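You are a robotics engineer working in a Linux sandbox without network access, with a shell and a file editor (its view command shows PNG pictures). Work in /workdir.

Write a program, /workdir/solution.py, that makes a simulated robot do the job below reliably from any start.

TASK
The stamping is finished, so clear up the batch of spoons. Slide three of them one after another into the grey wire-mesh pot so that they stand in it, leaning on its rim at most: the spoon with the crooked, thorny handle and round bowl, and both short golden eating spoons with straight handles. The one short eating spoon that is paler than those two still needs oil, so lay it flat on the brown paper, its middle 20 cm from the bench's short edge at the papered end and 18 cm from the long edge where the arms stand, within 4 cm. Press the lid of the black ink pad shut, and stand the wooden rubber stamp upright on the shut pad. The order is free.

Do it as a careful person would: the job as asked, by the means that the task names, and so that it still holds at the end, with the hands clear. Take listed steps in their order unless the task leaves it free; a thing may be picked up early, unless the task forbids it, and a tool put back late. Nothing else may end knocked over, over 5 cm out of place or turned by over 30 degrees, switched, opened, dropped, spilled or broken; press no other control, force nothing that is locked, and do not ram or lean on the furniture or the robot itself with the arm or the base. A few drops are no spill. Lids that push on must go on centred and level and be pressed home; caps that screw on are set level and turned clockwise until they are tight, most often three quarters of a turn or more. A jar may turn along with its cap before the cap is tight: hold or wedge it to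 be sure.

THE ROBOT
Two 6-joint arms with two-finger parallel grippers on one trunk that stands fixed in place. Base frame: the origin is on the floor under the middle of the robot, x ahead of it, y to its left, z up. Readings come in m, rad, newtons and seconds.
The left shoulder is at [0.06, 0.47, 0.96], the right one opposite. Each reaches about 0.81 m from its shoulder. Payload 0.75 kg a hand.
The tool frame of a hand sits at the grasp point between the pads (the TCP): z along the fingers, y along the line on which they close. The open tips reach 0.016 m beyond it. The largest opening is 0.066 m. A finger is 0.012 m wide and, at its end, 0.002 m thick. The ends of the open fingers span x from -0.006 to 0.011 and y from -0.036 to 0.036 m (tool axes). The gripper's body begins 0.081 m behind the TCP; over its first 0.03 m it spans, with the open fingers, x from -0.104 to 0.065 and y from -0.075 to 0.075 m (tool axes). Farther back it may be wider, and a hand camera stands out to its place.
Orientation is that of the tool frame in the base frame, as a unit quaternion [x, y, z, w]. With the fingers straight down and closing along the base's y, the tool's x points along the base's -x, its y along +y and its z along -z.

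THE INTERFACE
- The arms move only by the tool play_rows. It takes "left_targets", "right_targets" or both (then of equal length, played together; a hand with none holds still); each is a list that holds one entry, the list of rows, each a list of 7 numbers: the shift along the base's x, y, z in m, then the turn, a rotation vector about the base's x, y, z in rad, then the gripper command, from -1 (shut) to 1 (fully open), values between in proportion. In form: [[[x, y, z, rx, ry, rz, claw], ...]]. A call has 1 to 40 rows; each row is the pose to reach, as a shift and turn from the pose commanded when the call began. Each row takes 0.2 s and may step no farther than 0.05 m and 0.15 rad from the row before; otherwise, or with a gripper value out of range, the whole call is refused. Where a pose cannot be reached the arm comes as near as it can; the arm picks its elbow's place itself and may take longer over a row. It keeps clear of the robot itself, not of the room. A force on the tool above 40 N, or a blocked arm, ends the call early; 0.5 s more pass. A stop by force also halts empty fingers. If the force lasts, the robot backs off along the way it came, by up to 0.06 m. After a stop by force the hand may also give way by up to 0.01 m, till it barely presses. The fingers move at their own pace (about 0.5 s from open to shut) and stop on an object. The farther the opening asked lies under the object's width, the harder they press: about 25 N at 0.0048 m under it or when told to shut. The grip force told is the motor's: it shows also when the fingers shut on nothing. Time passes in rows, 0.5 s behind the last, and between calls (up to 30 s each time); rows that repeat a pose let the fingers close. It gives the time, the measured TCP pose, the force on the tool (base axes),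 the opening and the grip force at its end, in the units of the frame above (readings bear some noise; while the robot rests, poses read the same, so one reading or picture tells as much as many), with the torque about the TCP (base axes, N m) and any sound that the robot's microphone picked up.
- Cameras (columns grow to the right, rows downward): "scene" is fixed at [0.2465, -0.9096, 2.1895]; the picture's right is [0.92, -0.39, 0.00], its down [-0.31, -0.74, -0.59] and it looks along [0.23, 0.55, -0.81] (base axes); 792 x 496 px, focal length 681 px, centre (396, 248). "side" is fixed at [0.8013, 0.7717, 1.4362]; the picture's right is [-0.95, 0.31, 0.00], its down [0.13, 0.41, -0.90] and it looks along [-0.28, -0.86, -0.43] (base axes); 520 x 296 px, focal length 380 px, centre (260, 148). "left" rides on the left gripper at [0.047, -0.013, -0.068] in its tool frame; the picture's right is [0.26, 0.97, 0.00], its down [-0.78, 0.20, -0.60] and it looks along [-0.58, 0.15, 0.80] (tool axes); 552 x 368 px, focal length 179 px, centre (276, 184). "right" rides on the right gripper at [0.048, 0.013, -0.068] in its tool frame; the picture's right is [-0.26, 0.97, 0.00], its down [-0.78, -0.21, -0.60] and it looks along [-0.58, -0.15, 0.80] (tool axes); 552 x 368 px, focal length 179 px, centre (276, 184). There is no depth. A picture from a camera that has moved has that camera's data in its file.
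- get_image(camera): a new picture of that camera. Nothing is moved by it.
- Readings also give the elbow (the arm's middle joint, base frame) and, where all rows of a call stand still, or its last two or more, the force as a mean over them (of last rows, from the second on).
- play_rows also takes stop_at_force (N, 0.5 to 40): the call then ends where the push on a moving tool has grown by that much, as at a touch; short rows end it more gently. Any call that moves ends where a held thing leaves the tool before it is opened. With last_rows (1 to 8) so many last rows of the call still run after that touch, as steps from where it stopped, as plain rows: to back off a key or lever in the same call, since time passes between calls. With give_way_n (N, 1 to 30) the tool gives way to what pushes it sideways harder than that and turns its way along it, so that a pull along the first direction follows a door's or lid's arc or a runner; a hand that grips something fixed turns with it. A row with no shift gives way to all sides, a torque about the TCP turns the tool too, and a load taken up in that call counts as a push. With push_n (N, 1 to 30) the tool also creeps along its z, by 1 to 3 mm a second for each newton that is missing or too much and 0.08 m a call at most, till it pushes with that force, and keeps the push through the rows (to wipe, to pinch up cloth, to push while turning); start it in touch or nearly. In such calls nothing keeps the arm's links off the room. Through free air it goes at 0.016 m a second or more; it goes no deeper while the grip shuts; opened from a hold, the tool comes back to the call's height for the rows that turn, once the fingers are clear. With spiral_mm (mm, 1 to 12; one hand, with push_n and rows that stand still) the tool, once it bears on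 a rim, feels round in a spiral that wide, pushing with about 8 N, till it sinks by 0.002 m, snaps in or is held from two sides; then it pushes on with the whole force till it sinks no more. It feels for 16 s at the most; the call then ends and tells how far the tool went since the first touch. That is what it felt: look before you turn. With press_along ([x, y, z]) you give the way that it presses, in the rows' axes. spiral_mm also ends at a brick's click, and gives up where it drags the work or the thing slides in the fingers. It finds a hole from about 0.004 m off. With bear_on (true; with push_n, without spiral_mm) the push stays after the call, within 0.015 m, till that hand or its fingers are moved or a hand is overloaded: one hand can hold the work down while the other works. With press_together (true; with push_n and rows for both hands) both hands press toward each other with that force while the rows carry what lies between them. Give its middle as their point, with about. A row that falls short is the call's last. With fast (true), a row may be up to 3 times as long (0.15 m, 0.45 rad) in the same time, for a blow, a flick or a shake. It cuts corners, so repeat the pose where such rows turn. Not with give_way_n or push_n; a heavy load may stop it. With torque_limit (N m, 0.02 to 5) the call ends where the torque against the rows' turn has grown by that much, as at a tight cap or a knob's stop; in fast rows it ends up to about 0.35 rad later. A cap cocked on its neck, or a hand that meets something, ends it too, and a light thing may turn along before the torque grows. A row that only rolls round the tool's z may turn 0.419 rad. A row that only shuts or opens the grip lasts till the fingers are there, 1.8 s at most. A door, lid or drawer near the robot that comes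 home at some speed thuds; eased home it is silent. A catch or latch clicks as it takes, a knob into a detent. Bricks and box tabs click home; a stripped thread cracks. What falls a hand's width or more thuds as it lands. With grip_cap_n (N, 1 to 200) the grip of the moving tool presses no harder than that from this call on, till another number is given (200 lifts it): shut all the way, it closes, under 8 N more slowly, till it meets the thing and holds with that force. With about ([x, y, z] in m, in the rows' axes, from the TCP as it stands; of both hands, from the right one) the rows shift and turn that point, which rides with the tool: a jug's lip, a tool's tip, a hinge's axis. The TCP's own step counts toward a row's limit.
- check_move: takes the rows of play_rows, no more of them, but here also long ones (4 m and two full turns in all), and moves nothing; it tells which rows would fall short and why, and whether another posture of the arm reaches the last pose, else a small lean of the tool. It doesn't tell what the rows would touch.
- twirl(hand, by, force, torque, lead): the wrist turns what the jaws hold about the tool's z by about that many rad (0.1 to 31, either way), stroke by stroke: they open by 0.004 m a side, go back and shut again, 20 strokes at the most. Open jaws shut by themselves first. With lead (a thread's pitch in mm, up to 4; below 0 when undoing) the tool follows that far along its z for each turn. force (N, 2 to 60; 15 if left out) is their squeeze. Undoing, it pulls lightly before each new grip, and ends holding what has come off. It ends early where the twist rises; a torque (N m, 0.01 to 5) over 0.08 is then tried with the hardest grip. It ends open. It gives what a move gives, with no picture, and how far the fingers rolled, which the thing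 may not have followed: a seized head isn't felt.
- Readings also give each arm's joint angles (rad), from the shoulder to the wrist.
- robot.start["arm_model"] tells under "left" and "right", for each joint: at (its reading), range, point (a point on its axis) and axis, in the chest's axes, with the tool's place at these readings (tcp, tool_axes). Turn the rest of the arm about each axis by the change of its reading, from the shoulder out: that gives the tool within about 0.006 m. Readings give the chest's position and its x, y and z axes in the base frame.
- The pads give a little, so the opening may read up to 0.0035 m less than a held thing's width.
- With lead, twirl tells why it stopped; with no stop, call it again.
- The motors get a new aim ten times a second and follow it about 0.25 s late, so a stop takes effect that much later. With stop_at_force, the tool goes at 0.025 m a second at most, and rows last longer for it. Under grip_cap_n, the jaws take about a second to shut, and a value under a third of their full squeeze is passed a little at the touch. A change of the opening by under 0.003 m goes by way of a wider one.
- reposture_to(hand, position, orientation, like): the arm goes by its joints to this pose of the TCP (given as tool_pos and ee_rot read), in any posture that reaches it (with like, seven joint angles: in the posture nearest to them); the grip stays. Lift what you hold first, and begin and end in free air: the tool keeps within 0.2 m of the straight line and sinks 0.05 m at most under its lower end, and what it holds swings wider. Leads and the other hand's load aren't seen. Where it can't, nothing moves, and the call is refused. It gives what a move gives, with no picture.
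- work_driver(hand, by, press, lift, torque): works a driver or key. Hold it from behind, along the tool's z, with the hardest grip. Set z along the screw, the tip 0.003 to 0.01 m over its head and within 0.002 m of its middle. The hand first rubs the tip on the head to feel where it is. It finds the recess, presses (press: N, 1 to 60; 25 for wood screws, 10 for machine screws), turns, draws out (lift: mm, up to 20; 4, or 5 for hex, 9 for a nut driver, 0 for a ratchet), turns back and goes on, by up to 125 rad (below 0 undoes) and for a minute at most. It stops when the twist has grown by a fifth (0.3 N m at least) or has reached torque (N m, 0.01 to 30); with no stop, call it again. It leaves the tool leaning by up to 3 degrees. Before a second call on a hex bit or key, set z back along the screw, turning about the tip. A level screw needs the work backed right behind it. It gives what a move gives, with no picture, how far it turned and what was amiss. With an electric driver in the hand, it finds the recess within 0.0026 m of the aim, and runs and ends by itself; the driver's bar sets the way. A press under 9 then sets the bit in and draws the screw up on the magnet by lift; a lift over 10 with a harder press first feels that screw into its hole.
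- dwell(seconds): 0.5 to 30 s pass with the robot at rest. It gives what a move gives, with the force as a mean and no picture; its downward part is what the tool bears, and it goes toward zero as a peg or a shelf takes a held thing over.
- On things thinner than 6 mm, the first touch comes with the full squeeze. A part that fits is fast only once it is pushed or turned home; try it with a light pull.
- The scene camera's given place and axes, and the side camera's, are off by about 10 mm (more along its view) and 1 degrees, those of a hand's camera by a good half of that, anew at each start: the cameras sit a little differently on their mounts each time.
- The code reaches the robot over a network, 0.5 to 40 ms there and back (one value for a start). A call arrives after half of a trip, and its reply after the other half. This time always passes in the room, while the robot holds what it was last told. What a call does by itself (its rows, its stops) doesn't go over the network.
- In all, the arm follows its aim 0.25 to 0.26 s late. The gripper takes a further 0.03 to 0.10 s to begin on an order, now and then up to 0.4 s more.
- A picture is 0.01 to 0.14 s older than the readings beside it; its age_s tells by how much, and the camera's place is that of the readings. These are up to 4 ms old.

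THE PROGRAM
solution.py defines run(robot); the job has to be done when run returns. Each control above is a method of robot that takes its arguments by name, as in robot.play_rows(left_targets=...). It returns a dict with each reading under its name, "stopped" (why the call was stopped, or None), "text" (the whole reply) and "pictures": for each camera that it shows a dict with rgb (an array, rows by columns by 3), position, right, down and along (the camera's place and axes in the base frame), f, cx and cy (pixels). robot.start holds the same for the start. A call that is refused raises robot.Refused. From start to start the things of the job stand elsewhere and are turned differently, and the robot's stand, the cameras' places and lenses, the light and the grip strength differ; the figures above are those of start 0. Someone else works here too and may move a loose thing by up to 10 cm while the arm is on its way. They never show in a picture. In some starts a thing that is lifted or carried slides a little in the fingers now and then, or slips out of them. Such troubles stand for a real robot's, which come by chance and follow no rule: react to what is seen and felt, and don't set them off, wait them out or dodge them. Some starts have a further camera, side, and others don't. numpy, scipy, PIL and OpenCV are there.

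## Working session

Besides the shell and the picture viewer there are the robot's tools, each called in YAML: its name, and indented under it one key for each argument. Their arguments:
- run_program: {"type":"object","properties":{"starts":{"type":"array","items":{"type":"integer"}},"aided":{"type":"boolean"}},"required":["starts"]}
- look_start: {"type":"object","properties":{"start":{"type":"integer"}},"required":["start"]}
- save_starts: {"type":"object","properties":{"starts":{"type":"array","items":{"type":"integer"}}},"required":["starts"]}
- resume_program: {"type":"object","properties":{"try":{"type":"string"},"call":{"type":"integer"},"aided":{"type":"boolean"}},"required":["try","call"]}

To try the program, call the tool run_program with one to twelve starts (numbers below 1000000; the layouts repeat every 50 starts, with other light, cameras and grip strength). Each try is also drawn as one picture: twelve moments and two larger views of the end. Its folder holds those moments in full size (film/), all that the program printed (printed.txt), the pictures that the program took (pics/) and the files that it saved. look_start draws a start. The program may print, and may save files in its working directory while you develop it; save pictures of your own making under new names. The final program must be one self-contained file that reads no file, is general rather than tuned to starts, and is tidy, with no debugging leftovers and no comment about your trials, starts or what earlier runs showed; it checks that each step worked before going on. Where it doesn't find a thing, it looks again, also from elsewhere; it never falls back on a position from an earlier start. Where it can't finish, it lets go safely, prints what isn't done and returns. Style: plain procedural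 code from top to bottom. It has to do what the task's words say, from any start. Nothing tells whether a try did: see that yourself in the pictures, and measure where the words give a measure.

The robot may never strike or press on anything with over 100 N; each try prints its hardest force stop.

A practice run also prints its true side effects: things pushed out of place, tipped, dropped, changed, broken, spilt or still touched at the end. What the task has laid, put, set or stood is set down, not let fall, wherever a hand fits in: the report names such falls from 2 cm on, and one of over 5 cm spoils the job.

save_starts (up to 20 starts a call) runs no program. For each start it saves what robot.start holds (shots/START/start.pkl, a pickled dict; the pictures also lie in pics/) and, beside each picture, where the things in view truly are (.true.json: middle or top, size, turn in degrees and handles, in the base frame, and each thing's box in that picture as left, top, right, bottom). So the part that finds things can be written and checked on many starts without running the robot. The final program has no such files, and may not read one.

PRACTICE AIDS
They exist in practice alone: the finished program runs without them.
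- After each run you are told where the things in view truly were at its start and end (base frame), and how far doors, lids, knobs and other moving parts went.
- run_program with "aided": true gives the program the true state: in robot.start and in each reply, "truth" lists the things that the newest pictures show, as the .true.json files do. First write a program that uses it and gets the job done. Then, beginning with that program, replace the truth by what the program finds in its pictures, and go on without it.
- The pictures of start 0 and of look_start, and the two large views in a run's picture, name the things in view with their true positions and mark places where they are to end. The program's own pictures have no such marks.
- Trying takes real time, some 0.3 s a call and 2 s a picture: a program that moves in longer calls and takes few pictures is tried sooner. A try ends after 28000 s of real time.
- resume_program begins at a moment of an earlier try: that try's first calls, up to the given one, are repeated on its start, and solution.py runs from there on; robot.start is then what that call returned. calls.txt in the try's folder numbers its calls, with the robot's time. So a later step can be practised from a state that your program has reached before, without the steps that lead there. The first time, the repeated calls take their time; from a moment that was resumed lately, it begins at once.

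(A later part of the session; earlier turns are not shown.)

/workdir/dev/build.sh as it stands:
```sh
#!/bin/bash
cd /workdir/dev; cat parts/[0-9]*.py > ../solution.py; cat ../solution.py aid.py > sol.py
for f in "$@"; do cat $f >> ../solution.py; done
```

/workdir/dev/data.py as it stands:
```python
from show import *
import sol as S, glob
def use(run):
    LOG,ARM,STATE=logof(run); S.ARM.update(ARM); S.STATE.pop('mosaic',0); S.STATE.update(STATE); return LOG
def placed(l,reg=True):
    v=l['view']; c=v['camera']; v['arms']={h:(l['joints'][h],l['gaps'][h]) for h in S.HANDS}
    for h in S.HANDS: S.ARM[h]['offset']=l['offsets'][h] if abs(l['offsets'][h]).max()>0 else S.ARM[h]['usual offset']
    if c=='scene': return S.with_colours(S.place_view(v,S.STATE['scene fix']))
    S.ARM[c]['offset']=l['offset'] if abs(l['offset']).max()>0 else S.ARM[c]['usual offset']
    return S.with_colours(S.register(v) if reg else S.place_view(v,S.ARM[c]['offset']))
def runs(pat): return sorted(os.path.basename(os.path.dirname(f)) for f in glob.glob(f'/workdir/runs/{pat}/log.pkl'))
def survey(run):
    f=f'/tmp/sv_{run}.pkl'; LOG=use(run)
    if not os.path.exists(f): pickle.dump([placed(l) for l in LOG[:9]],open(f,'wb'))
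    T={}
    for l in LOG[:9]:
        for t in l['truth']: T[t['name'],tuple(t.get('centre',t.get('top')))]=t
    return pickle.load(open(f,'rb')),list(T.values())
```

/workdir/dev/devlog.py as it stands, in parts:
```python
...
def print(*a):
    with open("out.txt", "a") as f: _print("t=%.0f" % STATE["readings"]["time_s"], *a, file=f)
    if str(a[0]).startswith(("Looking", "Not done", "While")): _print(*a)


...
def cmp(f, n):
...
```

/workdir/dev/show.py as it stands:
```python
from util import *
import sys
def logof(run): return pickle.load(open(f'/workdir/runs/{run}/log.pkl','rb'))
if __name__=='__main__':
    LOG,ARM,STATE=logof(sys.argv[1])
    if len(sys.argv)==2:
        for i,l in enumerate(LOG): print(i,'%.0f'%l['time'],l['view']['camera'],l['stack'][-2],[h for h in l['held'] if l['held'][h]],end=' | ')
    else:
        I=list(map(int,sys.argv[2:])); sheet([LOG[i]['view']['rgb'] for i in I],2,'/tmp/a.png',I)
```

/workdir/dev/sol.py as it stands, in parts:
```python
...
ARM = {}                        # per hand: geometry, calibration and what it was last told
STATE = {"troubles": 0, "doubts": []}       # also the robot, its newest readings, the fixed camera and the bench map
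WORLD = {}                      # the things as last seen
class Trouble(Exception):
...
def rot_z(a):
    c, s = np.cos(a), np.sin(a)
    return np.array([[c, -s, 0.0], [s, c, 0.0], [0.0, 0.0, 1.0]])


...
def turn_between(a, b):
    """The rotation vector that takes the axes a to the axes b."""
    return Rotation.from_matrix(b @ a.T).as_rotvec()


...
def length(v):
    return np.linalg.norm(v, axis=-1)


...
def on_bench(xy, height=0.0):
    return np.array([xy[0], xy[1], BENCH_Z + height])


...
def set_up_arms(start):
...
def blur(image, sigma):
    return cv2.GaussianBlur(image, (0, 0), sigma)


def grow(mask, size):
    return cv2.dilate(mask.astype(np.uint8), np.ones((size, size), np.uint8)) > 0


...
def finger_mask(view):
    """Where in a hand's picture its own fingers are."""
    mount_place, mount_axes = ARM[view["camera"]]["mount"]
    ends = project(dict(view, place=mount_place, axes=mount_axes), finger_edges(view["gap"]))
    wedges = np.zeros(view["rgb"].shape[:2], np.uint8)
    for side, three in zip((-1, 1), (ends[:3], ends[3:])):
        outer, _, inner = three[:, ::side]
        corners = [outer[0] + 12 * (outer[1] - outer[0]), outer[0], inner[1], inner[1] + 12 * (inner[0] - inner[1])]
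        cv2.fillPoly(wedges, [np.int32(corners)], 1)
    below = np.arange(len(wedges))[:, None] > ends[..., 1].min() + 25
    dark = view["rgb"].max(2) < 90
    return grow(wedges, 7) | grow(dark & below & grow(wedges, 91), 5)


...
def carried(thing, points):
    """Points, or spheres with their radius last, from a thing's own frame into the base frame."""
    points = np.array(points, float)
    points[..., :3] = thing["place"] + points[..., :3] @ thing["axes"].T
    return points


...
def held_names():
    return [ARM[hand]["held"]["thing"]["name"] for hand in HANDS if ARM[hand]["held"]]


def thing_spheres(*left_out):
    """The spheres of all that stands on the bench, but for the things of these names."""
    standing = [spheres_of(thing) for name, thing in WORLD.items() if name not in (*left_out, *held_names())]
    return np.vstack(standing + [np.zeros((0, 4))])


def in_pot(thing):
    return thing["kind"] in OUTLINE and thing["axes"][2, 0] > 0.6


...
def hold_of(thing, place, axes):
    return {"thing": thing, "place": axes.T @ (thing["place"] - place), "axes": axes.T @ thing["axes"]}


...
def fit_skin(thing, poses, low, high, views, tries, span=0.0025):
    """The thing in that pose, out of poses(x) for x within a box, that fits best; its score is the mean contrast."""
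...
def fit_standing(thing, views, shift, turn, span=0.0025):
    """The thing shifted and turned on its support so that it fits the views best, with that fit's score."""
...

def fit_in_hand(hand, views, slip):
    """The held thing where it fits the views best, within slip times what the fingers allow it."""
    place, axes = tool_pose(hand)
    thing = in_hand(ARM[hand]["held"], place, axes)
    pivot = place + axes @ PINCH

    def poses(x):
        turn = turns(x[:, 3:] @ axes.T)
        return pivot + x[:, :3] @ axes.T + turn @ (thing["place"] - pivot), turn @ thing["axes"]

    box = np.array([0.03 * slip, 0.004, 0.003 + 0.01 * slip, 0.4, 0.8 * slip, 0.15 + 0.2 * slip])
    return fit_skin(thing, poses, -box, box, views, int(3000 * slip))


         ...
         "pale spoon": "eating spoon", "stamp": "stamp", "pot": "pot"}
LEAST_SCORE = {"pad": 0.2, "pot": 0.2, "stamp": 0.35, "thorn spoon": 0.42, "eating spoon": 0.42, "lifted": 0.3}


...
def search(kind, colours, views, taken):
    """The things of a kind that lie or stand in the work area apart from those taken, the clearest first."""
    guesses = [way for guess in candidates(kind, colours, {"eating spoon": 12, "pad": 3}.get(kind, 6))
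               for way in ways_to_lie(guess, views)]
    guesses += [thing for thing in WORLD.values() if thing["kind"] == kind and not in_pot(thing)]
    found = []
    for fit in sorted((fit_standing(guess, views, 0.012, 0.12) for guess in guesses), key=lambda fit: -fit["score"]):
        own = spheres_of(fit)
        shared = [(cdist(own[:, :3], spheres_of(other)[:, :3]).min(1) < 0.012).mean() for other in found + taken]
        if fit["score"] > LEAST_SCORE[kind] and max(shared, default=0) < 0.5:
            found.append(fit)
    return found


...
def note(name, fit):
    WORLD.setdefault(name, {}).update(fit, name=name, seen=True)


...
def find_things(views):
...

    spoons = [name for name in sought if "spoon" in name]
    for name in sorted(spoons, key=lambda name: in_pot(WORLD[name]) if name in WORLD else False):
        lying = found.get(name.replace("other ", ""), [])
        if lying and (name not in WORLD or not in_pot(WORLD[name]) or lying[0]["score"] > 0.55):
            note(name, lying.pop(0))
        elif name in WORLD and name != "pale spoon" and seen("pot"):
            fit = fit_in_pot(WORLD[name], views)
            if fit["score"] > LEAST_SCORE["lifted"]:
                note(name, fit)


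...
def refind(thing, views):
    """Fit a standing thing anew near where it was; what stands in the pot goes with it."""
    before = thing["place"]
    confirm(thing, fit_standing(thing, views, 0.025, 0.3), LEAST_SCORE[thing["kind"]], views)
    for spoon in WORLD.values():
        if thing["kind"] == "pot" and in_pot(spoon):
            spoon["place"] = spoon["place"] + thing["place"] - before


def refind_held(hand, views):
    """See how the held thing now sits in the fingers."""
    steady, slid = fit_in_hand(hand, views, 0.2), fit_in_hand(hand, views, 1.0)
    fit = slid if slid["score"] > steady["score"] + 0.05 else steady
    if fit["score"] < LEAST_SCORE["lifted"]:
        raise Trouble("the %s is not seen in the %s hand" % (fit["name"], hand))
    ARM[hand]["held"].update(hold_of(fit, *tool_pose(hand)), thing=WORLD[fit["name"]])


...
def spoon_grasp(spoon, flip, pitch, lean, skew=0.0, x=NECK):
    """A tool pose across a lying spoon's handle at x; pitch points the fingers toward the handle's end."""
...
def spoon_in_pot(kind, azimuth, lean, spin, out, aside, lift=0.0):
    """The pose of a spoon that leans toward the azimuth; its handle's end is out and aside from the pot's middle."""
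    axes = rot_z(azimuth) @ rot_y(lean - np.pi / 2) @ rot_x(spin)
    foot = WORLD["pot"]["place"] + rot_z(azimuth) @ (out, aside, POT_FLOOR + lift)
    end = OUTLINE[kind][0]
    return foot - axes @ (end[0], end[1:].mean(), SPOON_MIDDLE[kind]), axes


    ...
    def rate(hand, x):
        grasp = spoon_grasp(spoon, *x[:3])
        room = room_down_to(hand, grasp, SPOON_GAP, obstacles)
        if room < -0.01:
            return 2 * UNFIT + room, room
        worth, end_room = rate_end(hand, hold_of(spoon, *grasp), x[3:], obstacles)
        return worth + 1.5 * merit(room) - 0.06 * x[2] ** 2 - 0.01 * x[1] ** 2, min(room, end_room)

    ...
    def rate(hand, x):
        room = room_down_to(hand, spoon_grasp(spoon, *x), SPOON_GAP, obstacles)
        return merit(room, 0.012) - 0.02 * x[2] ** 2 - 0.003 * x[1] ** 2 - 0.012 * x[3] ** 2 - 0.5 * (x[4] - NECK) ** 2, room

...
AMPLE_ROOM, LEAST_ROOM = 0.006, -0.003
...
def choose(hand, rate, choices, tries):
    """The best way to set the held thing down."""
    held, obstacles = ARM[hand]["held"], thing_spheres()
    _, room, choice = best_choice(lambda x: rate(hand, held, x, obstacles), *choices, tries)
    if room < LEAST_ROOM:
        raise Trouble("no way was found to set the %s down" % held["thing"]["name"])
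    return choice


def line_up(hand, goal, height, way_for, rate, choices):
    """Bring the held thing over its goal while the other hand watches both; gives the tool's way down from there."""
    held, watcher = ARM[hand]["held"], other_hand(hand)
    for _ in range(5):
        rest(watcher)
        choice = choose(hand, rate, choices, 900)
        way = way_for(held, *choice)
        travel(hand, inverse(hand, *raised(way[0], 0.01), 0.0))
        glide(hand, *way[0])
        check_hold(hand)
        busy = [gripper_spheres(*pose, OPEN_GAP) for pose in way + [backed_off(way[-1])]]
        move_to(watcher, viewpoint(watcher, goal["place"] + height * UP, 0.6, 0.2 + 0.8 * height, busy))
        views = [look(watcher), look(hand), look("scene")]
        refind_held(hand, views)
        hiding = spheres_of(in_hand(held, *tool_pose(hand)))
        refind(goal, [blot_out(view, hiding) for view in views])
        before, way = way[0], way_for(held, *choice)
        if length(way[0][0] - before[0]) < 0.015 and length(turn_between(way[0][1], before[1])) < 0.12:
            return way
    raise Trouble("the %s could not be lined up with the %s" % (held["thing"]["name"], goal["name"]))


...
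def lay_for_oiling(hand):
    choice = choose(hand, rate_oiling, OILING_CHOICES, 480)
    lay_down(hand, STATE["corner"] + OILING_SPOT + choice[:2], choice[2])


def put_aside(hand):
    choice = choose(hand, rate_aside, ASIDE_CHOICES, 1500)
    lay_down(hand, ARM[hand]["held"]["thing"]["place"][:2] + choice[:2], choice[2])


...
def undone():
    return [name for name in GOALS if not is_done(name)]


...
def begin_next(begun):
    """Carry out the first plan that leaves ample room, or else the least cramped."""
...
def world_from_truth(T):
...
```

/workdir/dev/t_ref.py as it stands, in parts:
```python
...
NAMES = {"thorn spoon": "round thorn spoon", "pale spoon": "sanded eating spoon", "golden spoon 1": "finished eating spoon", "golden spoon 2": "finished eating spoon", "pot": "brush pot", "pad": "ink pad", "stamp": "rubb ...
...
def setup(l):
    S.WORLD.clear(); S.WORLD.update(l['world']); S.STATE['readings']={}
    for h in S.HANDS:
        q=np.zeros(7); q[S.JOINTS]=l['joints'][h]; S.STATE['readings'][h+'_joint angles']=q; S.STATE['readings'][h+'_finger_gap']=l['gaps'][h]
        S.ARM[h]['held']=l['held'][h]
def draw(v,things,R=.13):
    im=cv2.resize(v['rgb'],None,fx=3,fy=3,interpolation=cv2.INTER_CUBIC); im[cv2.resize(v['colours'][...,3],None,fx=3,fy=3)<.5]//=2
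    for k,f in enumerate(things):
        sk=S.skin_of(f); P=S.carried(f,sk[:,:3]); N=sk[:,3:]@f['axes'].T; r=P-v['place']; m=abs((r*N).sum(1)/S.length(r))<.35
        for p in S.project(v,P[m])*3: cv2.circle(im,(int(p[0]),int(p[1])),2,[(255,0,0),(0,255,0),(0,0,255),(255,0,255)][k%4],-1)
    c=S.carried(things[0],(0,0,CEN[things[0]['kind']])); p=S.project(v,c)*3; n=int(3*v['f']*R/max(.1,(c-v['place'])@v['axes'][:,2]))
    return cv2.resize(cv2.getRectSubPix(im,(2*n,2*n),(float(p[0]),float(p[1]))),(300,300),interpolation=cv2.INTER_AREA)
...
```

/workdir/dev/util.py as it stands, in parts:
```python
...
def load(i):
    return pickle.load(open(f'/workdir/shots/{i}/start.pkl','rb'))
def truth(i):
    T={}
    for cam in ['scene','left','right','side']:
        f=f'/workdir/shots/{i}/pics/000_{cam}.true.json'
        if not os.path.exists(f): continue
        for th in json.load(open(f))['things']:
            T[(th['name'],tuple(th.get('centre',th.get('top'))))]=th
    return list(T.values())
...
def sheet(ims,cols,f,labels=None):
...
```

run_program:
  starts: [1,4,8,12]
  aided: true

```text
start 1: the program ran to its end; ended at 446 s after 210 calls; force stops 0; side effects: none; picture: runs/014_start1/film.png
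truly, at the start (base frame, m): round thorn spoon middle [0.581, -0.17, 0.889], turned 162.0 degrees; brush pot top [0.431, -0.044, 0.884], turned -155.0 degrees; finished eating spoon middle [0.489, 0.07, 0.886], turned 14.0 degrees; finished eating spoon middle [0.49, -0.26, 0.886], turned 0.0 degrees; sanded eating spoon middle [0.49, -0.32, 0.886], turned 0.0 degrees; papered oiling area top [0.73, -0.12, 0.88], turned 90.0 degrees; ink pad lid middle [0.445, 0.21, 0.924], turned to 100.5 degrees (shut 0.0, open 180.0); rubber stamp middle [0.317, 0.021, 0.919], turned 95.0 degrees; ink pad middle [0.439, 0.259, 0.887], turned -173.0 degrees; oil pump middle [0.475, 0.4, 1.074], slid to -0.0 (shut 0.0, open 0.013); brush pot middle [0.431, -0.044, 0.929], turned -155.0 degrees; oil jar middle [0.687, 0.075, 0.912], turned 52.0 degrees; oil jar lid middle [0.675, 0.335, 0.885], turned 90.0 degrees
truly, at the end (base frame, m): round thorn spoon middle [0.458, -0.014, 0.971], turned 42.0 degrees; brush pot top [0.431, -0.038, 0.884], turned -159.0 degrees; finished eating spoon middle [0.444, -0.044, 0.958], turned -31.0 degrees; finished eating spoon middle [0.432, -0.057, 0.962], turned -31.0 degrees; sanded eating spoon middle [0.471, -0.154, 0.886], turned -129.0 degrees; papered oiling area top [0.73, -0.12, 0.88], turned 90.0 degrees; ink pad lid middle [0.439, 0.258, 0.895], turned to -0.0 degrees (shut 0.0, open 180.0); rubber stamp middle [0.439, 0.259, 0.936], turned 102.0 degrees; ink pad middle [0.439, 0.259, 0.887], turned -173.0 degrees; oil pump middle [0.475, 0.4, 1.074], slid to -0.0 (shut 0.0, open 0.013)
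truly, parts that move: ink pad lid turns from 0 (shut) to 180 (open) degrees: 100.5 at the start, -0 to 100.5 on the way, -0 at the end; oil pump slides from 0 (shut) to 13 (open) mm: -0 at the start, -0 to -0 on the way, -0 at the end

start 4: the program ran to its end; ended at 601 s after 266 calls; force stops 0; side effects: none; picture: runs/014_start4/film.png
truly, at the start (base frame, m): round thorn spoon middle [0.581, -0.17, 0.889], turned 162.0 degrees; brush pot top [0.407, -0.084, 0.884], turned 78.0 degrees; finished eating spoon middle [0.516, 0.051, 0.886], turned 171.0 degrees; finished eating spoon middle [0.49, -0.26, 0.886], turned 0.0 degrees; sanded eating spoon middle [0.497, -0.317, 0.886], turned 1.0 degrees; papered oiling area top [0.73, -0.12, 0.88], turned 90.0 degrees; ink pad lid middle [0.53, 0.205, 0.924], turned to 100.5 degrees (shut 0.0, open 180.0); rubber stamp middle [0.368, 0.206, 0.919], turned 46.0 degrees; ink pad middle [0.521, 0.157, 0.887], turned -11.0 degrees; brush pot middle [0.407, -0.084, 0.929], turned 78.0 degrees; oil pump middle [0.475, 0.4, 1.074], slid to -0.0 (shut 0.0, open 0.013); oil jar middle [0.687, 0.075, 0.912], turned 52.0 degrees
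truly, at the end (base frame, m): round thorn spoon middle [0.423, -0.079, 0.98], turned -5.0 degrees; brush pot top [0.407, -0.084, 0.884], turned 78.0 degrees; finished eating spoon middle [0.422, -0.088, 0.958], turned 8.0 degrees; finished eating spoon middle [0.421, -0.063, 0.967], turned 22.0 degrees; sanded eating spoon middle [0.471, -0.157, 0.886], turned -114.0 degrees; papered oiling area top [0.73, -0.12, 0.88], turned 90.0 degrees; ink pad lid middle [0.521, 0.157, 0.895], turned to -0.0 degrees (shut 0.0, open 180.0); rubber stamp middle [0.527, 0.159, 0.936], turned 140.0 degrees; ink pad middle [0.521, 0.157, 0.887], turned -11.0 degrees; oil pump middle [0.475, 0.4, 1.074], slid to -0.0 (shut 0.0, open 0.013); brush pot middle [0.407, -0.084, 0.929], turned 78.0 degrees; oil warming pan middle [0.605, 0.625, 1.02], turned 90.0 degrees
truly, parts that move: ink pad lid turns from 0 (shut) to 180 (open) degrees: 100.5 at the start, -0 to 100.5 on the way, -0 at the end; oil pump slides from 0 (shut) to 13 (open) mm: -0 at the start, -0 to -0 on the way, -0 at the end
Looking again: the right arm cannot reach its goal

start 8: the program ran to its end; ended at 539 s after 249 calls; force stops 0; side effects: none; picture: runs/014_start8/film.png
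truly, at the start (base frame, m): round thorn spoon middle [0.631, -0.17, 0.889], turned 162.0 degrees; brush pot top [0.41, -0.018, 0.884], turned 105.0 degrees; finished eating spoon middle [0.584, 0.098, 0.886], turned -160.0 degrees; finished eating spoon middle [0.54, -0.26, 0.886], turned 0.0 degrees; sanded eating spoon middle [0.54, -0.32, 0.886], turned 0.0 degrees; papered oiling area top [0.78, -0.12, 0.88], turned 90.0 degrees; ink pad lid middle [0.473, 0.278, 0.924], turned to 100.5 degrees (shut 0.0, open 180.0); rubber stamp middle [0.378, 0.216, 0.919], turned -106.0 degrees; ink pad middle [0.509, 0.244, 0.887], turned 46.0 degrees; brush pot middle [0.41, -0.018, 0.929], turned 105.0 degrees; oil pump middle [0.525, 0.4, 1.074], slid to -0.0 (shut 0.0, open 0.013)
truly, at the end (base frame, m): round thorn spoon middle [0.439, -0.042, 0.974], turned -7.0 degrees; brush pot top [0.41, -0.018, 0.884], turned 105.0 degrees; finished eating spoon middle [0.425, -0.017, 0.958], turned 2.0 degrees; finished eating spoon middle [0.42, 0.003, 0.964], turned 29.0 degrees; sanded eating spoon middle [0.517, -0.155, 0.886], turned -116.0 degrees; papered oiling area top [0.78, -0.12, 0.88], turned 90.0 degrees; ink pad lid middle [0.511, 0.243, 0.895], turned to -0.0 degrees (shut 0.0, open 180.0); rubber stamp middle [0.507, 0.243, 0.936], turned -66.0 degrees; ink pad middle [0.511, 0.242, 0.887], turned 46.0 degrees; oil pump middle [0.525, 0.4, 1.074], slid to -0.0 (shut 0.0, open 0.013); warming plate plug middle [0.415, 0.66, 0.975], turned 90.0 degrees; warming plate cord middle [0.451, 0.612, 0.894]
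truly, parts that move: ink pad lid turns from 0 (shut) to 180 (open) degrees: 100.5 at the start, -0 to 100.5 on the way, -0 at the end; oil pump slides from 0 (shut) to 13 (open) mm: -0 at the start, -0 to -0 on the way, -0 at the end
Looking again: the right arm was stopped: stopped in row 12 (right hand): the held thing left the tool; the commanded pose is now the measured one

start 12: the program ran to its end; ended at 584 s after 263 calls; force stops 0; side effects: none; picture: runs/014_start12/film.png
truly, at the start (base frame, m): round thorn spoon middle [0.581, -0.12, 0.889], turned 162.0 degrees; brush pot top [0.388, -0.054, 0.884], turned 20.0 degrees; finished eating spoon middle [0.51, 0.087, 0.886], turned -1.0 degrees; finished eating spoon middle [0.49, -0.21, 0.886], turned 0.0 degrees; sanded eating spoon middle [0.49, -0.27, 0.886], turned 0.0 degrees; papered oiling area top [0.73, -0.07, 0.88], turned 90.0 degrees; ink pad lid middle [0.506, 0.2, 0.924], turned to 100.5 degrees (shut 0.0, open 180.0); rubber stamp middle [0.327, 0.154, 0.919], turned 121.0 degrees; ink pad middle [0.548, 0.225, 0.887], turned 121.0 degrees; brush pot middle [0.388, -0.054, 0.929], turned 20.0 degrees; oil pump middle [0.475, 0.45, 1.074], slid to -0.0 (shut 0.0, open 0.013); oil jar middle [0.687, 0.125, 0.912], turned 52.0 degrees
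truly, at the end (base frame, m): round thorn spoon middle [0.412, -0.075, 0.969], turned -18.0 degrees; brush pot top [0.385, -0.053, 0.884], turned 20.0 degrees; finished eating spoon middle [0.398, -0.033, 0.966], turned -18.0 degrees; finished eating spoon middle [0.4, -0.047, 0.959], turned -10.0 degrees; sanded eating spoon middle [0.468, -0.117, 0.886], turned -96.0 degrees; papered oiling area top [0.73, -0.07, 0.88], turned 90.0 degrees; ink pad lid middle [0.548, 0.225, 0.895], turned to -0.0 degrees (shut 0.0, open 180.0); rubber stamp middle [0.55, 0.226, 0.936], turned 111.0 degrees; ink pad middle [0.549, 0.225, 0.887], turned 121.0 degrees; oil pump middle [0.475, 0.45, 1.074], slid to -0.0 (shut 0.0, open 0.013); warming plate plug middle [0.365, 0.71, 0.975], turned 90.0 degrees; warming plate cord middle [0.401, 0.662, 0.894]; brush pot middle [0.385, -0.053, 0.929], turned 20.0 degrees
truly, parts that move: ink pad lid turns from 0 (shut) to 180 (open) degrees: 100.5 at the start, -0 to 100.5 on the way, -0 at the end; oil pump slides from 0 (shut) to 13 (open) mm: -0 at the start, -0 to -0 on the way, -0 at the end
Looking again: the right arm was stopped: stopped in row 9 (right hand): the held thing left the tool; the commanded pose is now the measured one
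```

```bash
cd /workdir/dev; cp ../solution.py /workdir/dev/v1_with_devlog.py; for s in 4 8 12; do echo == $s; cut -c1-200 ../runs/014_start$s/out.txt | sed 's/^t=//; s/  */ /g' | tr '\n' '|'; echo; done
```

```text
== 4
45 many pot [(np.float64(0.36), [0.4, -0.08]), (np.float64(0.21), [0.5, 0.17]), (np.float64(0.2), [0.53, 0.16])]|45 FOUND pad 0.54[-5 4 0] pot 0.36[-5 1 0] stam 0.61[-6 4 0] gold 0.81[-3 1 0] othe 0.70[-5 3 0] thor 0.62[-4 4 0] pale 0.76[-2 1 0 t0/1] lid 1.7500000000000002|45 PLAN pad left room 14 [-0. -1.76 0.23 -0.01]|80 fit pad 0.31[-6 5 0]|92 fit pad 0.41[-4 0 0]|92 PLAN other golden spoon left room 15 [-0.24 0.25 0.02]|107 fit othe 0.79[-6 3 0]|130 held othe 0.62[-5 3 1 t85/84] [0.62 0.62] moved 5 mm 14 deg gap 21|130 fit pot 0.40[-4 0 0]|146 held othe 0.51[-5 2 -3 t83/82] [0.58 0.51] moved 4 mm 3 deg gap 21|146 fit pot 0.39[-5 0 0]|167 fit pot 0.32[-8 6 0]|167 inpot othe 0.60[-6 2 -1 t68/55]|167 fit othe 0.60[-6 2 -1 t68/55]|167 PLAN golden spoon right room 16 [-0.67 0.16 -0.1 ]|191 fit gold 0.81[-2 1 0]|212 held gold 0.70[-4 4 0 t83/82] [0.7 0.7] moved 2 mm 5 deg gap 22|212 fit pot 0.36[-5 4 0]|212 Looking again: the right arm cannot reach its goal|262 many pot [(np.float64(0.33), [0.4, -0.08]), (np.float64(0.2), [0.53, 0.16])]|262 many stamp [(np.float64(0.61), [0.36, 0.21]), (np.float64(0.4), [0.67, 0.5]), (np.float64(0.37), [0.68, 0.46])]|262 inpot othe 0.55[-6 1 -3 t57/55]|262 FOUND pad 0.48[-5 2 0] pot 0.33[-7 3 0] stam 0.61[-6 3 0] gold 0.81[66 -175 -72 t0/55] othe 0.55[-6 1 -3 t57/55] thor 0.48[-4 2 0] pale 0.72[-3 0 0 t0/1] lid 0.0|302 held gold 0.66[-3 1 2 t83/82] [0.65 0.66] moved 2 mm 1 deg gap 21|302 fit pot 0.36[-5 4 0]|326 fit pot 0.28[-6 3 0]|326 inpot gold 0.59[-3 2 2 t72/75]|326 fit gold 0.59[-3 2 2 t72/75]|326 inpot othe 0.63[-4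 1 2 t55/55]|326 PLAN thorn spoon right room 16 [ 0.75 0.16 -0.06]|345 fit thor 0.70[-3 4 0]|371 held thor 0.68[-4 1 1 t81/80] [0.69 0.68] moved 5 mm 19 deg gap 8|371 fit pot 0.38[-4 4 0]|403 held thor 0.70[-3 1 2 t83/84] [0.7 0.7] moved 1 mm 9 deg gap 8|403 fit pot 0.37[-5 3 0]|420 held thor 0.73[-3 3 1 t79/80] [0.73 0.73] moved 2 mm 9 deg gap 8|420 fit pot 0.38[-5 3 0]|451 held thor 0.69[-3 2 2 t78/79] [0.69 0.69] moved 1 mm 6 deg gap 8|451 fit pot 0.36[-5 4 0]|472 fit pot 0.31[-6 0 0]|472 inpot thor 0.60[0 -13 3 t107/72]|472 fit thor 0.60[0 -13 3 t107/72]|472 inpot gold 0.39[-3 5 3 t82/72]|472 inpot othe 0.19[-23 -20 2 t55/57]|472 PLAN pale spoon right room 30 [-0.9 0.24 -0.04]|494 fit pale 0.78[-1 0 0 t0/1]|512 fit pale 0.79[-5 1 0]|512 PLAN stamp left room 49 [-2.72 0.08 3.14]|525 fit stam 0.40[-8 5 0]|544 held stam 0.53[-4 3 -1 t2/4] [0.53 0.53] moved 1 mm 2 deg gap 28|544 fit pad 0.44[-3 2 0]|558 fit stam 0.55[-6 1 0]|601 many stamp [(np.float64(0.64), [0.52, 0.16]), (np.float64(0.39), [0.67, 0.5]), (np.float64(0.37), [0.69, 0.46])]|601 inpot gold 0.48[-2 4 2 t74/72]|601 inpot othe 0.43[-6 -11 5 t101/72]|601 inpot thor 0.39[20 -4 17 t98/72]|601 FOUND pad 0.44[-5 3 0] pot 0.34[-7 3 0] stam 0.64[-5 3 0] gold 0.48[-2 4 2 t74/72] othe 0.43[-6 -11 5 t101/72] thor 0.39[20 -4 17 t98/72] pale 0.53[-5 0 0] lid 0.0|
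== 8
44 many pot [(np.float64(0.38), [0.41, -0.02]), (np.float64(0.25), [0.48, 0.24])]|44 FOUND pad 0.47[-2 2 0] pot 0.38[-1 1 0] stam 0.61[-1 1 0] gold 0.81[1 2 0] othe 0.58[-1 2 0 t0/1] thor 0.63[-0 4 0] pale 0.79[1 2 0] lid 1.6800000000000002|44 PLAN pad left room 13 [ 0.01 -0.27 0.22 1.01]|77 fit pad 0.33[-4 4 0]|88 fit pad 0.39[2 1 0]|88 PLAN other golden spoon left room 17 [0.28 0.48 0.1 ]|101 fit othe 0.70[0 3 0 t0/1]|124 held othe 0.60[-0 1 -1 t81/81] [0.6 0.6] moved 2 mm 16 deg gap 20|124 fit pot 0.37[-2 1 0]|142 held othe 0.59[-1 1 -2 t81/81] [0.59 0.59] moved 0 mm 0 deg gap 20|142 fit pot 0.33[-1 -2 0]|161 fit pot 0.34[-3 4 0]|161 inpot othe 0.64[-1 1 1 t58/56]|161 fit othe 0.64[-1 1 1 t58/56]|161 PLAN golden spoon right room 16 [-0.1 0.03 -0.1 ]|183 fit gold 0.79[-1 2 0]|206 held gold 0.62[1 3 1 t83/83] [0.62 0.62] moved 5 mm 14 deg gap 22|206 fit pot 0.36[-1 5 0]|222 held gold 0.61[1 2 -0 t83/83] [0.61 0.61] moved 1 mm 5 deg gap 22|222 fit pot 0.37[-1 5 0]|245 fit pot 0.37[-3 5 -0]|245 inpot gold 0.64[-1 5 3 t66/65]|245 fit gold 0.64[-1 5 3 t66/65]|245 inpot othe 0.61[-1 2 -0 t57/55]|245 PLAN thorn spoon right room 13 [ 0.31 0.31 -0.22]|261 fit thor 0.71[0 3 0]|284 held thor 0.68[0 3 -1 t75/77] [0.68 0.68] moved 1 mm 6 deg gap 7|284 fit pot 0.34[-0 5 -0]|304 fit pot 0.35[-2 3 -0]|304 inpot thor 0.72[2 -0 2 t83/85]|304 fit thor 0.72[2 -0 2 t83/85]|304 inpot gold 0.58[-0 3 3 t69/68]|304 inpot othe 0.53[-3 -1 -1 t79/56]|304 PLAN pale spoon right room 31 [-0.28 -0.04 -0.02]|328 fit pale 0.79[0 1 0]|338 Looking again: the right arm was stopped: stopped in row 12 (right hand): the held thing left the tool; the commanded pose is now the measured one|380 inpot gold 0.61[-2 3 -1 t67/68]|380 inpot othe 0.53[-1 -0 -1 t58/56]|380 inpot thor 0.66[0 -0 -2 t81/85]|380 FOUND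 pad 0.48[-2 0 0] pot 0.26[-2 2 -0] stam 0.59[-1 1 0] gold 0.61[-2 3 -1 t67/68] othe 0.53[-1 -0 -1 t58/56] thor 0.66[0 -0 -2 t81/85] pale 0.73[0 2 0] lid 0.0|380 PLAN pale spoon right room 31 [-0.28 -0.04 -0.02]|414 fit pale 0.76[1 0 0]|432 fit pale 0.77[-1 2 0]|432 PLAN stamp left room 49 [-1.89 0. -0.57]|447 fit stam 0.46[-3 2 0]|465 held stam 0.57[-5 2 -2 t6/1] [0.57 0.57] moved 3 mm 7 deg gap 28|465 fit pad 0.41[-3 3 0]|484 held stam 0.58[-6 2 -0 t3/7] [0.58 0.58] moved 1 mm 4 deg gap 28|484 fit pad 0.41[-4 2 0]|500 fit stam 0.56[-3 1 0]|539 inpot gold 0.61[-1 4 -0 t67/68]|539 inpot othe 0.52[-3 0 4 t98/56]|539 inpot thor 0.60[-3 2 2 t85/85]|539 FOUND pad 0.43[-2 1 0] pot 0.29[-2 1 0] stam 0.63[-1 2 0] gold 0.61[-1 4 -0 t67/68] othe 0.52[-3 0 4 t98/56] thor 0.60[-3 2 2 t85/85] pale 0.62[-0 1 0] lid 0.0|
== 12
44 FOUND pad 0.45[-6 4 0] pot 0.36[-4 3 0] stam 0.68[-5 3 0] gold 0.82[-3 4 0] othe 0.77[-4 5 0] thor 0.64[-4 6 0] pale 0.80[-2 5 0] lid 1.7500000000000002|44 PLAN pad left room 15 [ 0. 0.53 0.26 -3.13]|79 fit pad 0.56[-6 5 0]|92 fit pad 0.45[-5 6 0]|92 PLAN golden spoon right room 16 [-0.21 0.17 -0.08]|112 fit gold 0.82[-2 4 0]|134 held gold 0.60[-2 2 -0 t77/78] [0.6 0.6] moved 3 mm 14 deg gap 21|134 fit pot 0.45[-3 6 0]|154 held gold 0.62[-4 1 -2 t79/80] [0.62 0.62] moved 3 mm 2 deg gap 21|154 fit pot 0.44[-3 6 0]|178 fit pot 0.30[-3 7 0]|178 inpot gold 0.66[-4 4 0 t55/55]|178 fit gold 0.66[-4 4 0 t55/55]|178 PLAN other golden spoon left room 13 [-0.71 -0.19 -0.1 ]|198 fit othe 0.80[-1 4 0]|217 held othe 0.58[-3 2 6 t76/76] [0.57 0.58] moved 5 mm 3 deg gap 22|217 fit pot 0.40[-4 2 0]|240 fit pot 0.36[-5 5 0]|240 inpot othe 0.63[-7 6 2 t67/70]|240 fit othe 0.63[-7 6 2 t67/70]|240 inpot gold 0.61[-3 1 2 t54/55]|240 PLAN thorn spoon right room 12 [ 0.33 0.25 -0.17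]|262 fit thor 0.73[-3 6 0]|276 Looking again: the right arm was stopped: stopped in row 9 (right hand): the held thing left the tool; the commanded pose is now the measured one|318 many stamp [(np.float64(0.59), [0.32, 0.16]), (np.float64(0.35), [0.65, 0.08])]|318 inpot gold 0.67[-3 2 -1 t53/55]|318 inpot othe 0.66[-5 5 -1 t70/70]|318 FOUND pad 0.47[-5 3 0] pot 0.31[-6 4 0] stam 0.59[-5 4 0] gold 0.67[-3 2 -1 t53/55] othe 0.66[-5 5 -1 t70/70] thor 0.61[-3 6 0] pale 0.77[-2 4 0] lid 0.0|318 PLAN thorn spoon right room 15 [ 0.35 0.32 -0.24]|351 fit thor 0.75[-1 5 0]|376 held thor 0.74[-3 2 -0 t80/80] [0.73 0.74] moved 7 mm 17 deg gap 7|376 fit pot 0.47[-5 7 0]|393 held thor 0.71[-3 4 2 t81/81] [0.72 0.71] moved 3 mm 3 deg gap 6|393 fit pot 0.47[-5 8 0]|413 fit pot 0.35[-6 7 0]|413 inpot thor 0.68[-6 3 1 t90/88]|413 fit thor 0.68[-6 3 1 t90/88]|413 inpot gold 0.17[-36 2 7 t64/71]|413 inpot othe 0.53[-4 5 3 t72/71]|413 PLAN pale spoon right room 21 [-0.39 0.37 0.05]|437 fit pale 0.82[-2 5 0]|455 fit pale 0.77[-2 6 0]|455 PLAN stamp left room 49 [0.42 0.03 3.14]|472 fit stam 0.49[-4 4 0]|490 held stam 0.58[-2 7 -4 t9/2] [0.58 0.58] moved 4 mm 10 deg gap 27|490 fit pad 0.44[-4 3 0]|508 held stam 0.52[2 11 -3 t8/8] [0.52 0.52] moved 1 mm 8 deg gap 27|508 fit pad 0.48[-4 4 0]|527 held stam 0.51[3 12 -1 t1/17] [0.51 0.51] moved 2 mm 1 deg gap 27|527 fit pad 0.45[-3 4 0]|542 fit stam 0.53[-4 4 0]|584 inpot gold 0.42[-3 3 -0 t67/57]|584 inpot othe 0.56[-2 6 1 t71/71]|584 inpot thor 0.69[-1 4 2 t85/88]|584 FOUND pad 0.41[-4 3 0] pot 0.27[-5 3 0] stam 0.68[-5 4 0] gold 0.42[-3 3 -0 t67/57] othe 0.56[-2 6 1 t71/71] thor 0.69[-1 4 2 t85/88] pale 0.43[-1 3 0] lid 0.0|
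```

```bash
cd /workdir/dev; grep -n -B6 -A2 "left the tool" ../runs/014_start8/calls.txt | cut -c1-220 | head -30; head -5 ../runs/014_start8/calls.txt; cat > /tmp/e.py <<'EOF'
from data import *
from t_ref import draw, setup
for run,nm in (('014_start8','sanded eating spoon'),('014_start12','round thorn spoon')):
    LOG=use(run); last=None
    for l in LOG:
        for t in l['truth']:
            if t['name']==nm and 'centre' in t and (t['centre'],t['yaw'])!=last: last=(t['centre'],t['yaw']); print(l['time'],last,t['tilt'])
LOG=use('014_start12'); ims=[]
L=[l for l in LOG if any(h and h['thing']['name']=='stamp' for h in l['held'].values())]
for k in range(0,len(L),3):
    V=[placed(l) for l in L[k:k+3]]; setup(L[k+2]); f=S.fit_in_hand('left',V,.2)
    ims+=[cv2.resize(draw(v,[f],.07),(400,400)) for v in V]
sheet(ims,3,'/tmp/a.png')
EOF
python3 - < /tmp/e.py
```

```text
1 3.2 s play_rows
2 5.3 s play_rows
3 8.5 s play_rows
4 10.9 s play_rows
5 10.9 s get_image
10.9 ([0.54, -0.32, 0.886], 0.0) 0
205.6 ([0.541, -0.32, 0.886], 0.0) 0
232.5 ([0.54, -0.32, 0.886], 0.0) 0
284.5 ([0.541, -0.32, 0.886], 0.0) 0
348.9 ([0.534, -0.211, 0.886], -45.0) 0
424.7 ([0.514, -0.158, 0.93], -116.0) 3
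431.5 ([0.517, -0.155, 0.886], -116.0) 0
10.9 ([0.581, -0.12, 0.889], 162.0) 0
285.5 ([0.606, -0.112, 0.889], 169.0) 0
376.5 ([0.392, -0.063, 1.109], 3.0) 80
393.1 ([0.397, -0.061, 1.097], -22.0) 81
393.1 ([0.396, -0.06, 1.097], -22.0) 81
393.1 ([0.396, -0.06, 1.096], -22.0) 81
405.4 ([0.416, -0.075, 0.969], -17.0) 88
455.4 ([0.412, -0.075, 0.969], -18.0) 88
```

View /tmp/a.png

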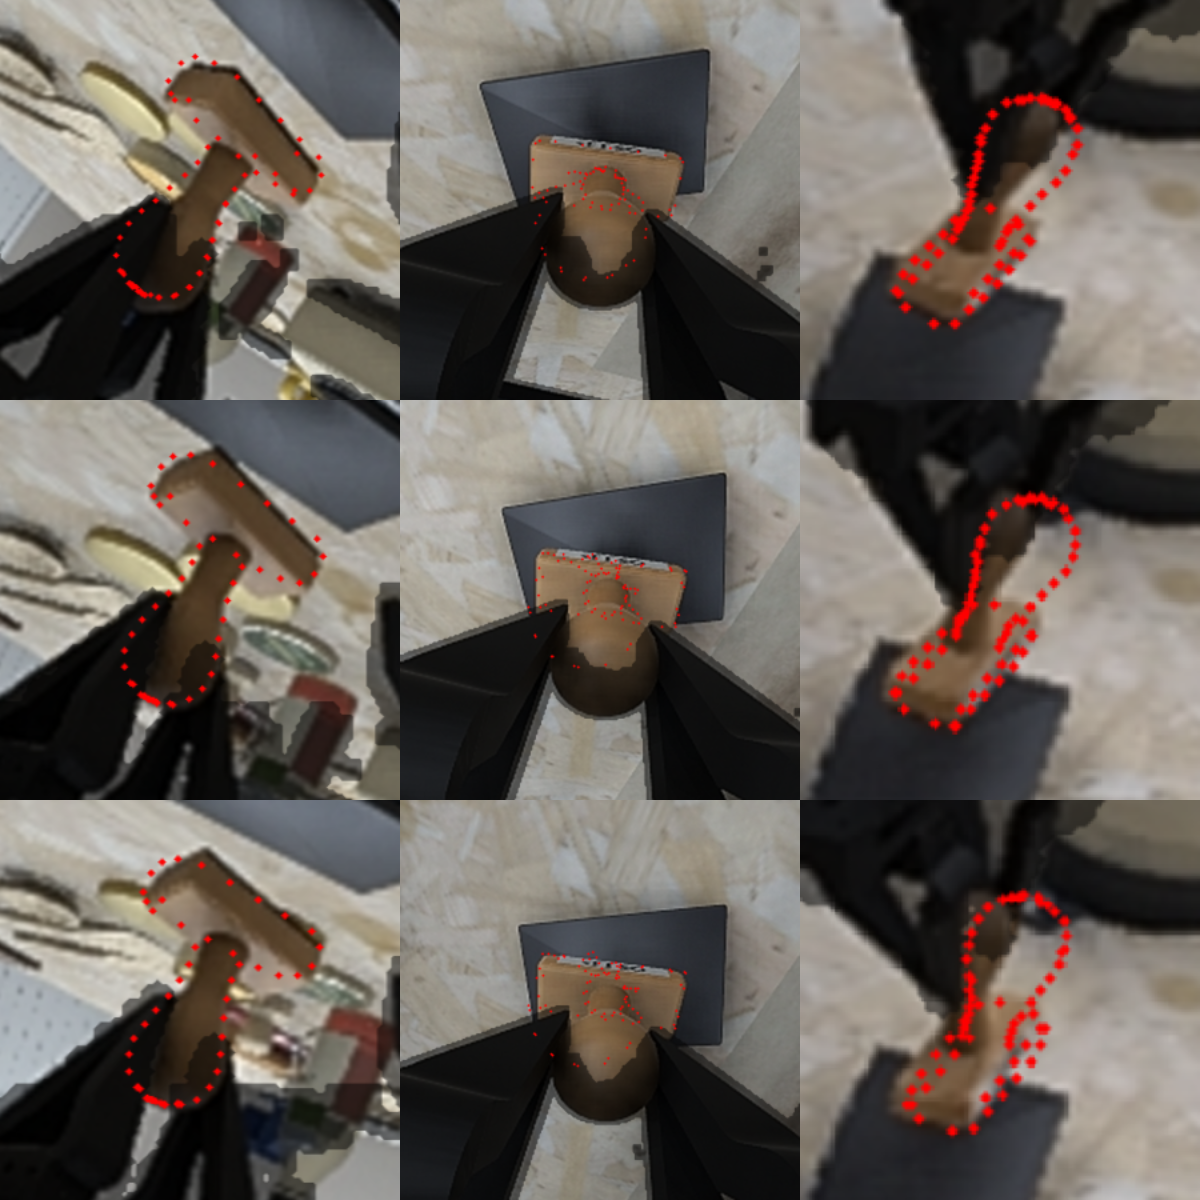

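```bash
cd /workdir/dev; cat > /tmp/e.py <<'EOF'
def sub(f,*pairs):
    s=open(f).read()
    for a,b in zip(pairs[::2],pairs[1::2]):
        assert a in s,(f,a); s=s.replace(a,b)
    open(f,'w').write(s)
EOF
cp /tmp/e.py ed.py; cat > /tmp/e.py <<'EOF'
from ed import sub
sub('parts/20_camera.py','''    dark = view["rgb"].max(2) < 90
    return grow(wedges, 7) | grow(dark & below & grow(wedges, 91), 5)
''','''    soft = blur(view["rgb"].astype(np.float32), 1)
    black = (view["rgb"].max(2) < 90) & (soft[..., 0] < 1.3 * soft[..., 2] + 6)
    return grow(wedges, 7) | grow(black & below & grow(wedges, 91), 5)
''')
sub('parts/40_fit.py','''def fit_in_hand(hand, views, slip):
    """The held thing where it fits the views best, within slip times what the fingers allow it."""
''','''# How far a thing may shift and turn in tool axes: as the fingers seat it, and if it slides in them.
SEATING = {"spoon": np.array([(0.006, 0.004, 0.005, 0.4, 0.16, 0.19), (0.03, 0.004, 0.013, 0.45, 0.8, 0.35)]),
           "stamp": np.array([(0.003, 0.003, 0.004, 0.04, 0.06, 0.12), (0.008, 0.004, 0.016, 0.15, 0.8, 0.4)])}


def fit_in_hand(hand, views, slid):
    """The held thing where it fits the views best."""
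''','''    box = np.array([0.03 * slip, 0.004, 0.003 + 0.01 * slip, 0.4, 0.8 * slip, 0.15 + 0.2 * slip])
    return fit_skin(thing, poses, -box, box, views, int(3000 * slip))
''','''    box = SEATING[thing["kind"].split()[-1]][int(slid)]
    return fit_skin(thing, poses, -box, box, views, 3000 if slid else 600)
''')
sub('parts/45_find.py','fit_in_hand(hand, views, 0.2), fit_in_hand(hand, views, 1.0)','fit_in_hand(hand, views, False), fit_in_hand(hand, views, True)',
 'steady["score"] + 0.05','steady["score"] + 0.07',
 '"stamp": 0.35, "thorn spoon": 0.42','"stamp": 0.44, "thorn spoon": 0.42',
 '''    guesses += [thing for thing in WORLD.values() if thing["kind"] == kind and not in_pot(thing)]
    found = []
    for fit in sorted((fit_standing(guess, views, 0.012, 0.12) for guess in guesses), key=lambda fit: -fit["score"]):
''','''    fits = [fit_standing(guess, views, 0.012, 0.12) for guess in guesses]
    for thing in WORLD.values():
        if thing["kind"] == kind and not in_pot(thing) and thing["name"] not in held_names():
            fit = fit_standing(thing, views, 0.008, 0.08)
            fits.append(dict(fit, score=fit["score"] + 0.25 * max(LEAST_SCORE[kind] + 0.1 - fit["score"], 0) + 0.03))
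    found = []
    for fit in sorted(fits, key=lambda fit: -fit["score"]):
''',
'''LEAST_SCORE[thing["kind"]], views)''','''LEAST_NEAR[thing["kind"]], views)''',
''', "lifted": 0.3}
''','''}
LEAST_NEAR = {"pad": 0.15, "pot": 0.17, "stamp": 0.28, "thorn spoon": 0.45, "eating spoon": 0.45}     # in a close view
LEAST_LIFTED = 0.3
''','LEAST_SCORE["lifted"]','LEAST_LIFTED')
sub('parts/45_find.py','''score=fit["score"] + 0.25 * max(LEAST_SCORE[kind] + 0.1 - fit["score"], 0) + 0.03))''','''score=max(fit["score"], min(1.25 * fit["score"], LEAST_SCORE[kind] + 0.03))))''')
sub('parts/60_steps.py','''        if length(way[0][0] - before[0]) < 0.015 and length(turn_between(way[0][1], before[1])) < 0.12:
            return way
''','''        close = length(way[0][0] - before[0]) < 0.02 and length(turn_between(way[0][1], before[1])) < 0.35
        if close and rate(hand, held, choice, thing_spheres())[1] > min(room - 0.002, AMPLE_ROOM / 2):
            return way
''','''        choice = choose(hand, rate, choices, 900)
''','''        room, choice = choose(hand, rate, choices, 900)
''','''    return choice
''','''    return room, choice
''','choice = choose(hand, rate_oiling','_, choice = choose(hand, rate_oiling','choice = choose(hand, rate_aside','_, choice = choose(hand, rate_aside',
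'"""The best way to set the held thing down."""','"""The best choice for setting the held thing down, and the room that it leaves."""')
EOF
python3 - < /tmp/e.py; ./build.sh devlog.py; cat > /tmp/e.py <<'EOF'
from data import *
from t_ref import draw, setup, cmp, NAMES
S.STATE['troubles']=0
ims=[]
for run in runs('014*'):
  LOG=use(run)
  L=[l for l in LOG if any(h and h['thing']['name']=='stamp' for h in l['held'].values())]
  for k in range(0,len(L),3):
    V=[placed(l) for l in L[k:k+3]]; setup(L[k+2]); S.ARM['left']['held']=L[0]['held']['left']; f,g=S.fit_in_hand('left',V,0),S.fit_in_hand('left',V,1)
    print(run,cmp(f,L[k:k+3]),cmp(g,L[k:k+3]))
    if k==0: ims+=[draw(v,[f,g],.07) for v in V]
sheet(ims,6,'/tmp/a.png')
EOF
python3 - < /tmp/e.py
cat > t_order.py <<'EOF'
from util import *
import sol as S, time, sys
for s in map(int,sys.argv[1:]):
    st=load(s); S.STATE['readings']=st; S.set_up_arms(st); S.STATE['troubles']=0
    W=S.WORLD; W.clear(); W.update(S.world_from_truth(truth(s)))
    S.STATE['corner']=c=np.array([t for t in truth(s) if t['name'].startswith('paper')][0]['top'][:2])+(-.26,-.04)-(.18,.2)
    S.note('clutter',{"kind": "clutter", "place": S.on_bench(c), "axes": np.eye(3)})
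    out=[]; begun=[]
    def tag(p): return '%s%s%s%.0f'%(p['name'][:2],p['hand'][0].upper(),'~' if p.get('aside') else '',p['room']*1000)
    def shut(p): out.append(tag(p)); W['pad']['lid']=0
    def pick(p):
        t=W[p['name']]; h=p['hand']; out.append(tag(p))
        if p['name']=='stamp': t['place']=S.carried(W['pad'],(0,0,.017)); return
        held=S.ARM[h]['held']=S.hold_of(t,*S.spoon_grasp(t,*p['choice']))
        try:
            if p.get('aside'):
                r,x=S.choose(h,S.rate_aside,S.ASIDE_CHOICES,1500); t.update(place=S.on_bench(t['place'][:2]+x[:2]),axes=S.rot_z(x[2])@t['axes']); out.append('%s>%s%.0f'%(p['choice'].round(2).tolist(),x[:3].round(2).tolist(),r*1000))
            elif p['name']=='pale spoon':
                r,x=S.choose(h,S.rate_oiling,S.OILING_CHOICES,480); t.update(place=S.on_bench(c+S.OILING_SPOT+x[:2]),axes=S.rot_z(x[2])@t['axes'])
            else:
                r,x=S.choose(h,S.rate_potting,S.POT_CHOICES,900); o=-.025; lean=np.arctan2(np.sqrt(.034**2-x[4]**2)-o,.093)
                t['place'],t['axes']=S.spoon_in_pot(t['kind'],x[0],lean,x[2],o,x[4])
                if r<.006: out.append('(%.0f)'%(r*1000))
        finally: S.ARM[h]['held']=None
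    S.shut_lid,S.pick_up=shut,pick
    while S.undone() and S.STATE['troubles']<3:
        try: S.begin_next(begun)
        except S.Trouble as e: out.append('!'+str(e)[:12]); S.STATE['troubles']+=1
    print(s,' '.join(out),S.undone() or '',flush=True)
EOF
export OMP_NUM_THREADS=1 OPENBLAS_NUM_THREADS=1; (nohup python3 t_order.py 18 48 $(seq 1 2 47) > /tmp/o1 2>&1 &  nohup python3 t_order.py 40 46 49 28 0 2 4 6 8 10 12 14 16 20 22 24 26 30 32 34 36 38 42 44 > /tmp/o2 2>&1 &)
```

```text
014_start1 stam 0.55[2 7 0 t2/1] stam 0.54[2 7 -1 t2/1]
014_start12 stam 0.60[-5 5 -1 t2/2] stam 0.55[-2 7 -4 t10/2]
014_start12 stam 0.57[-4 5 -1 t10/8] stam 0.52[-1 8 -3 t1/8]
014_start12 stam 0.54[-5 4 -1 t18/17] stam 0.42[4 7 -15 t21/17]
014_start4 stam 0.53[-4 3 -1 t2/4] stam 0.53[-5 2 -1 t1/4]
014_start8 stam 0.54[-4 3 -2 t4/1] stam 0.54[-5 2 -2 t7/1]
014_start8 stam 0.56[-4 3 -1 t3/7] stam 0.57[-5 2 -0 t1/7]
```

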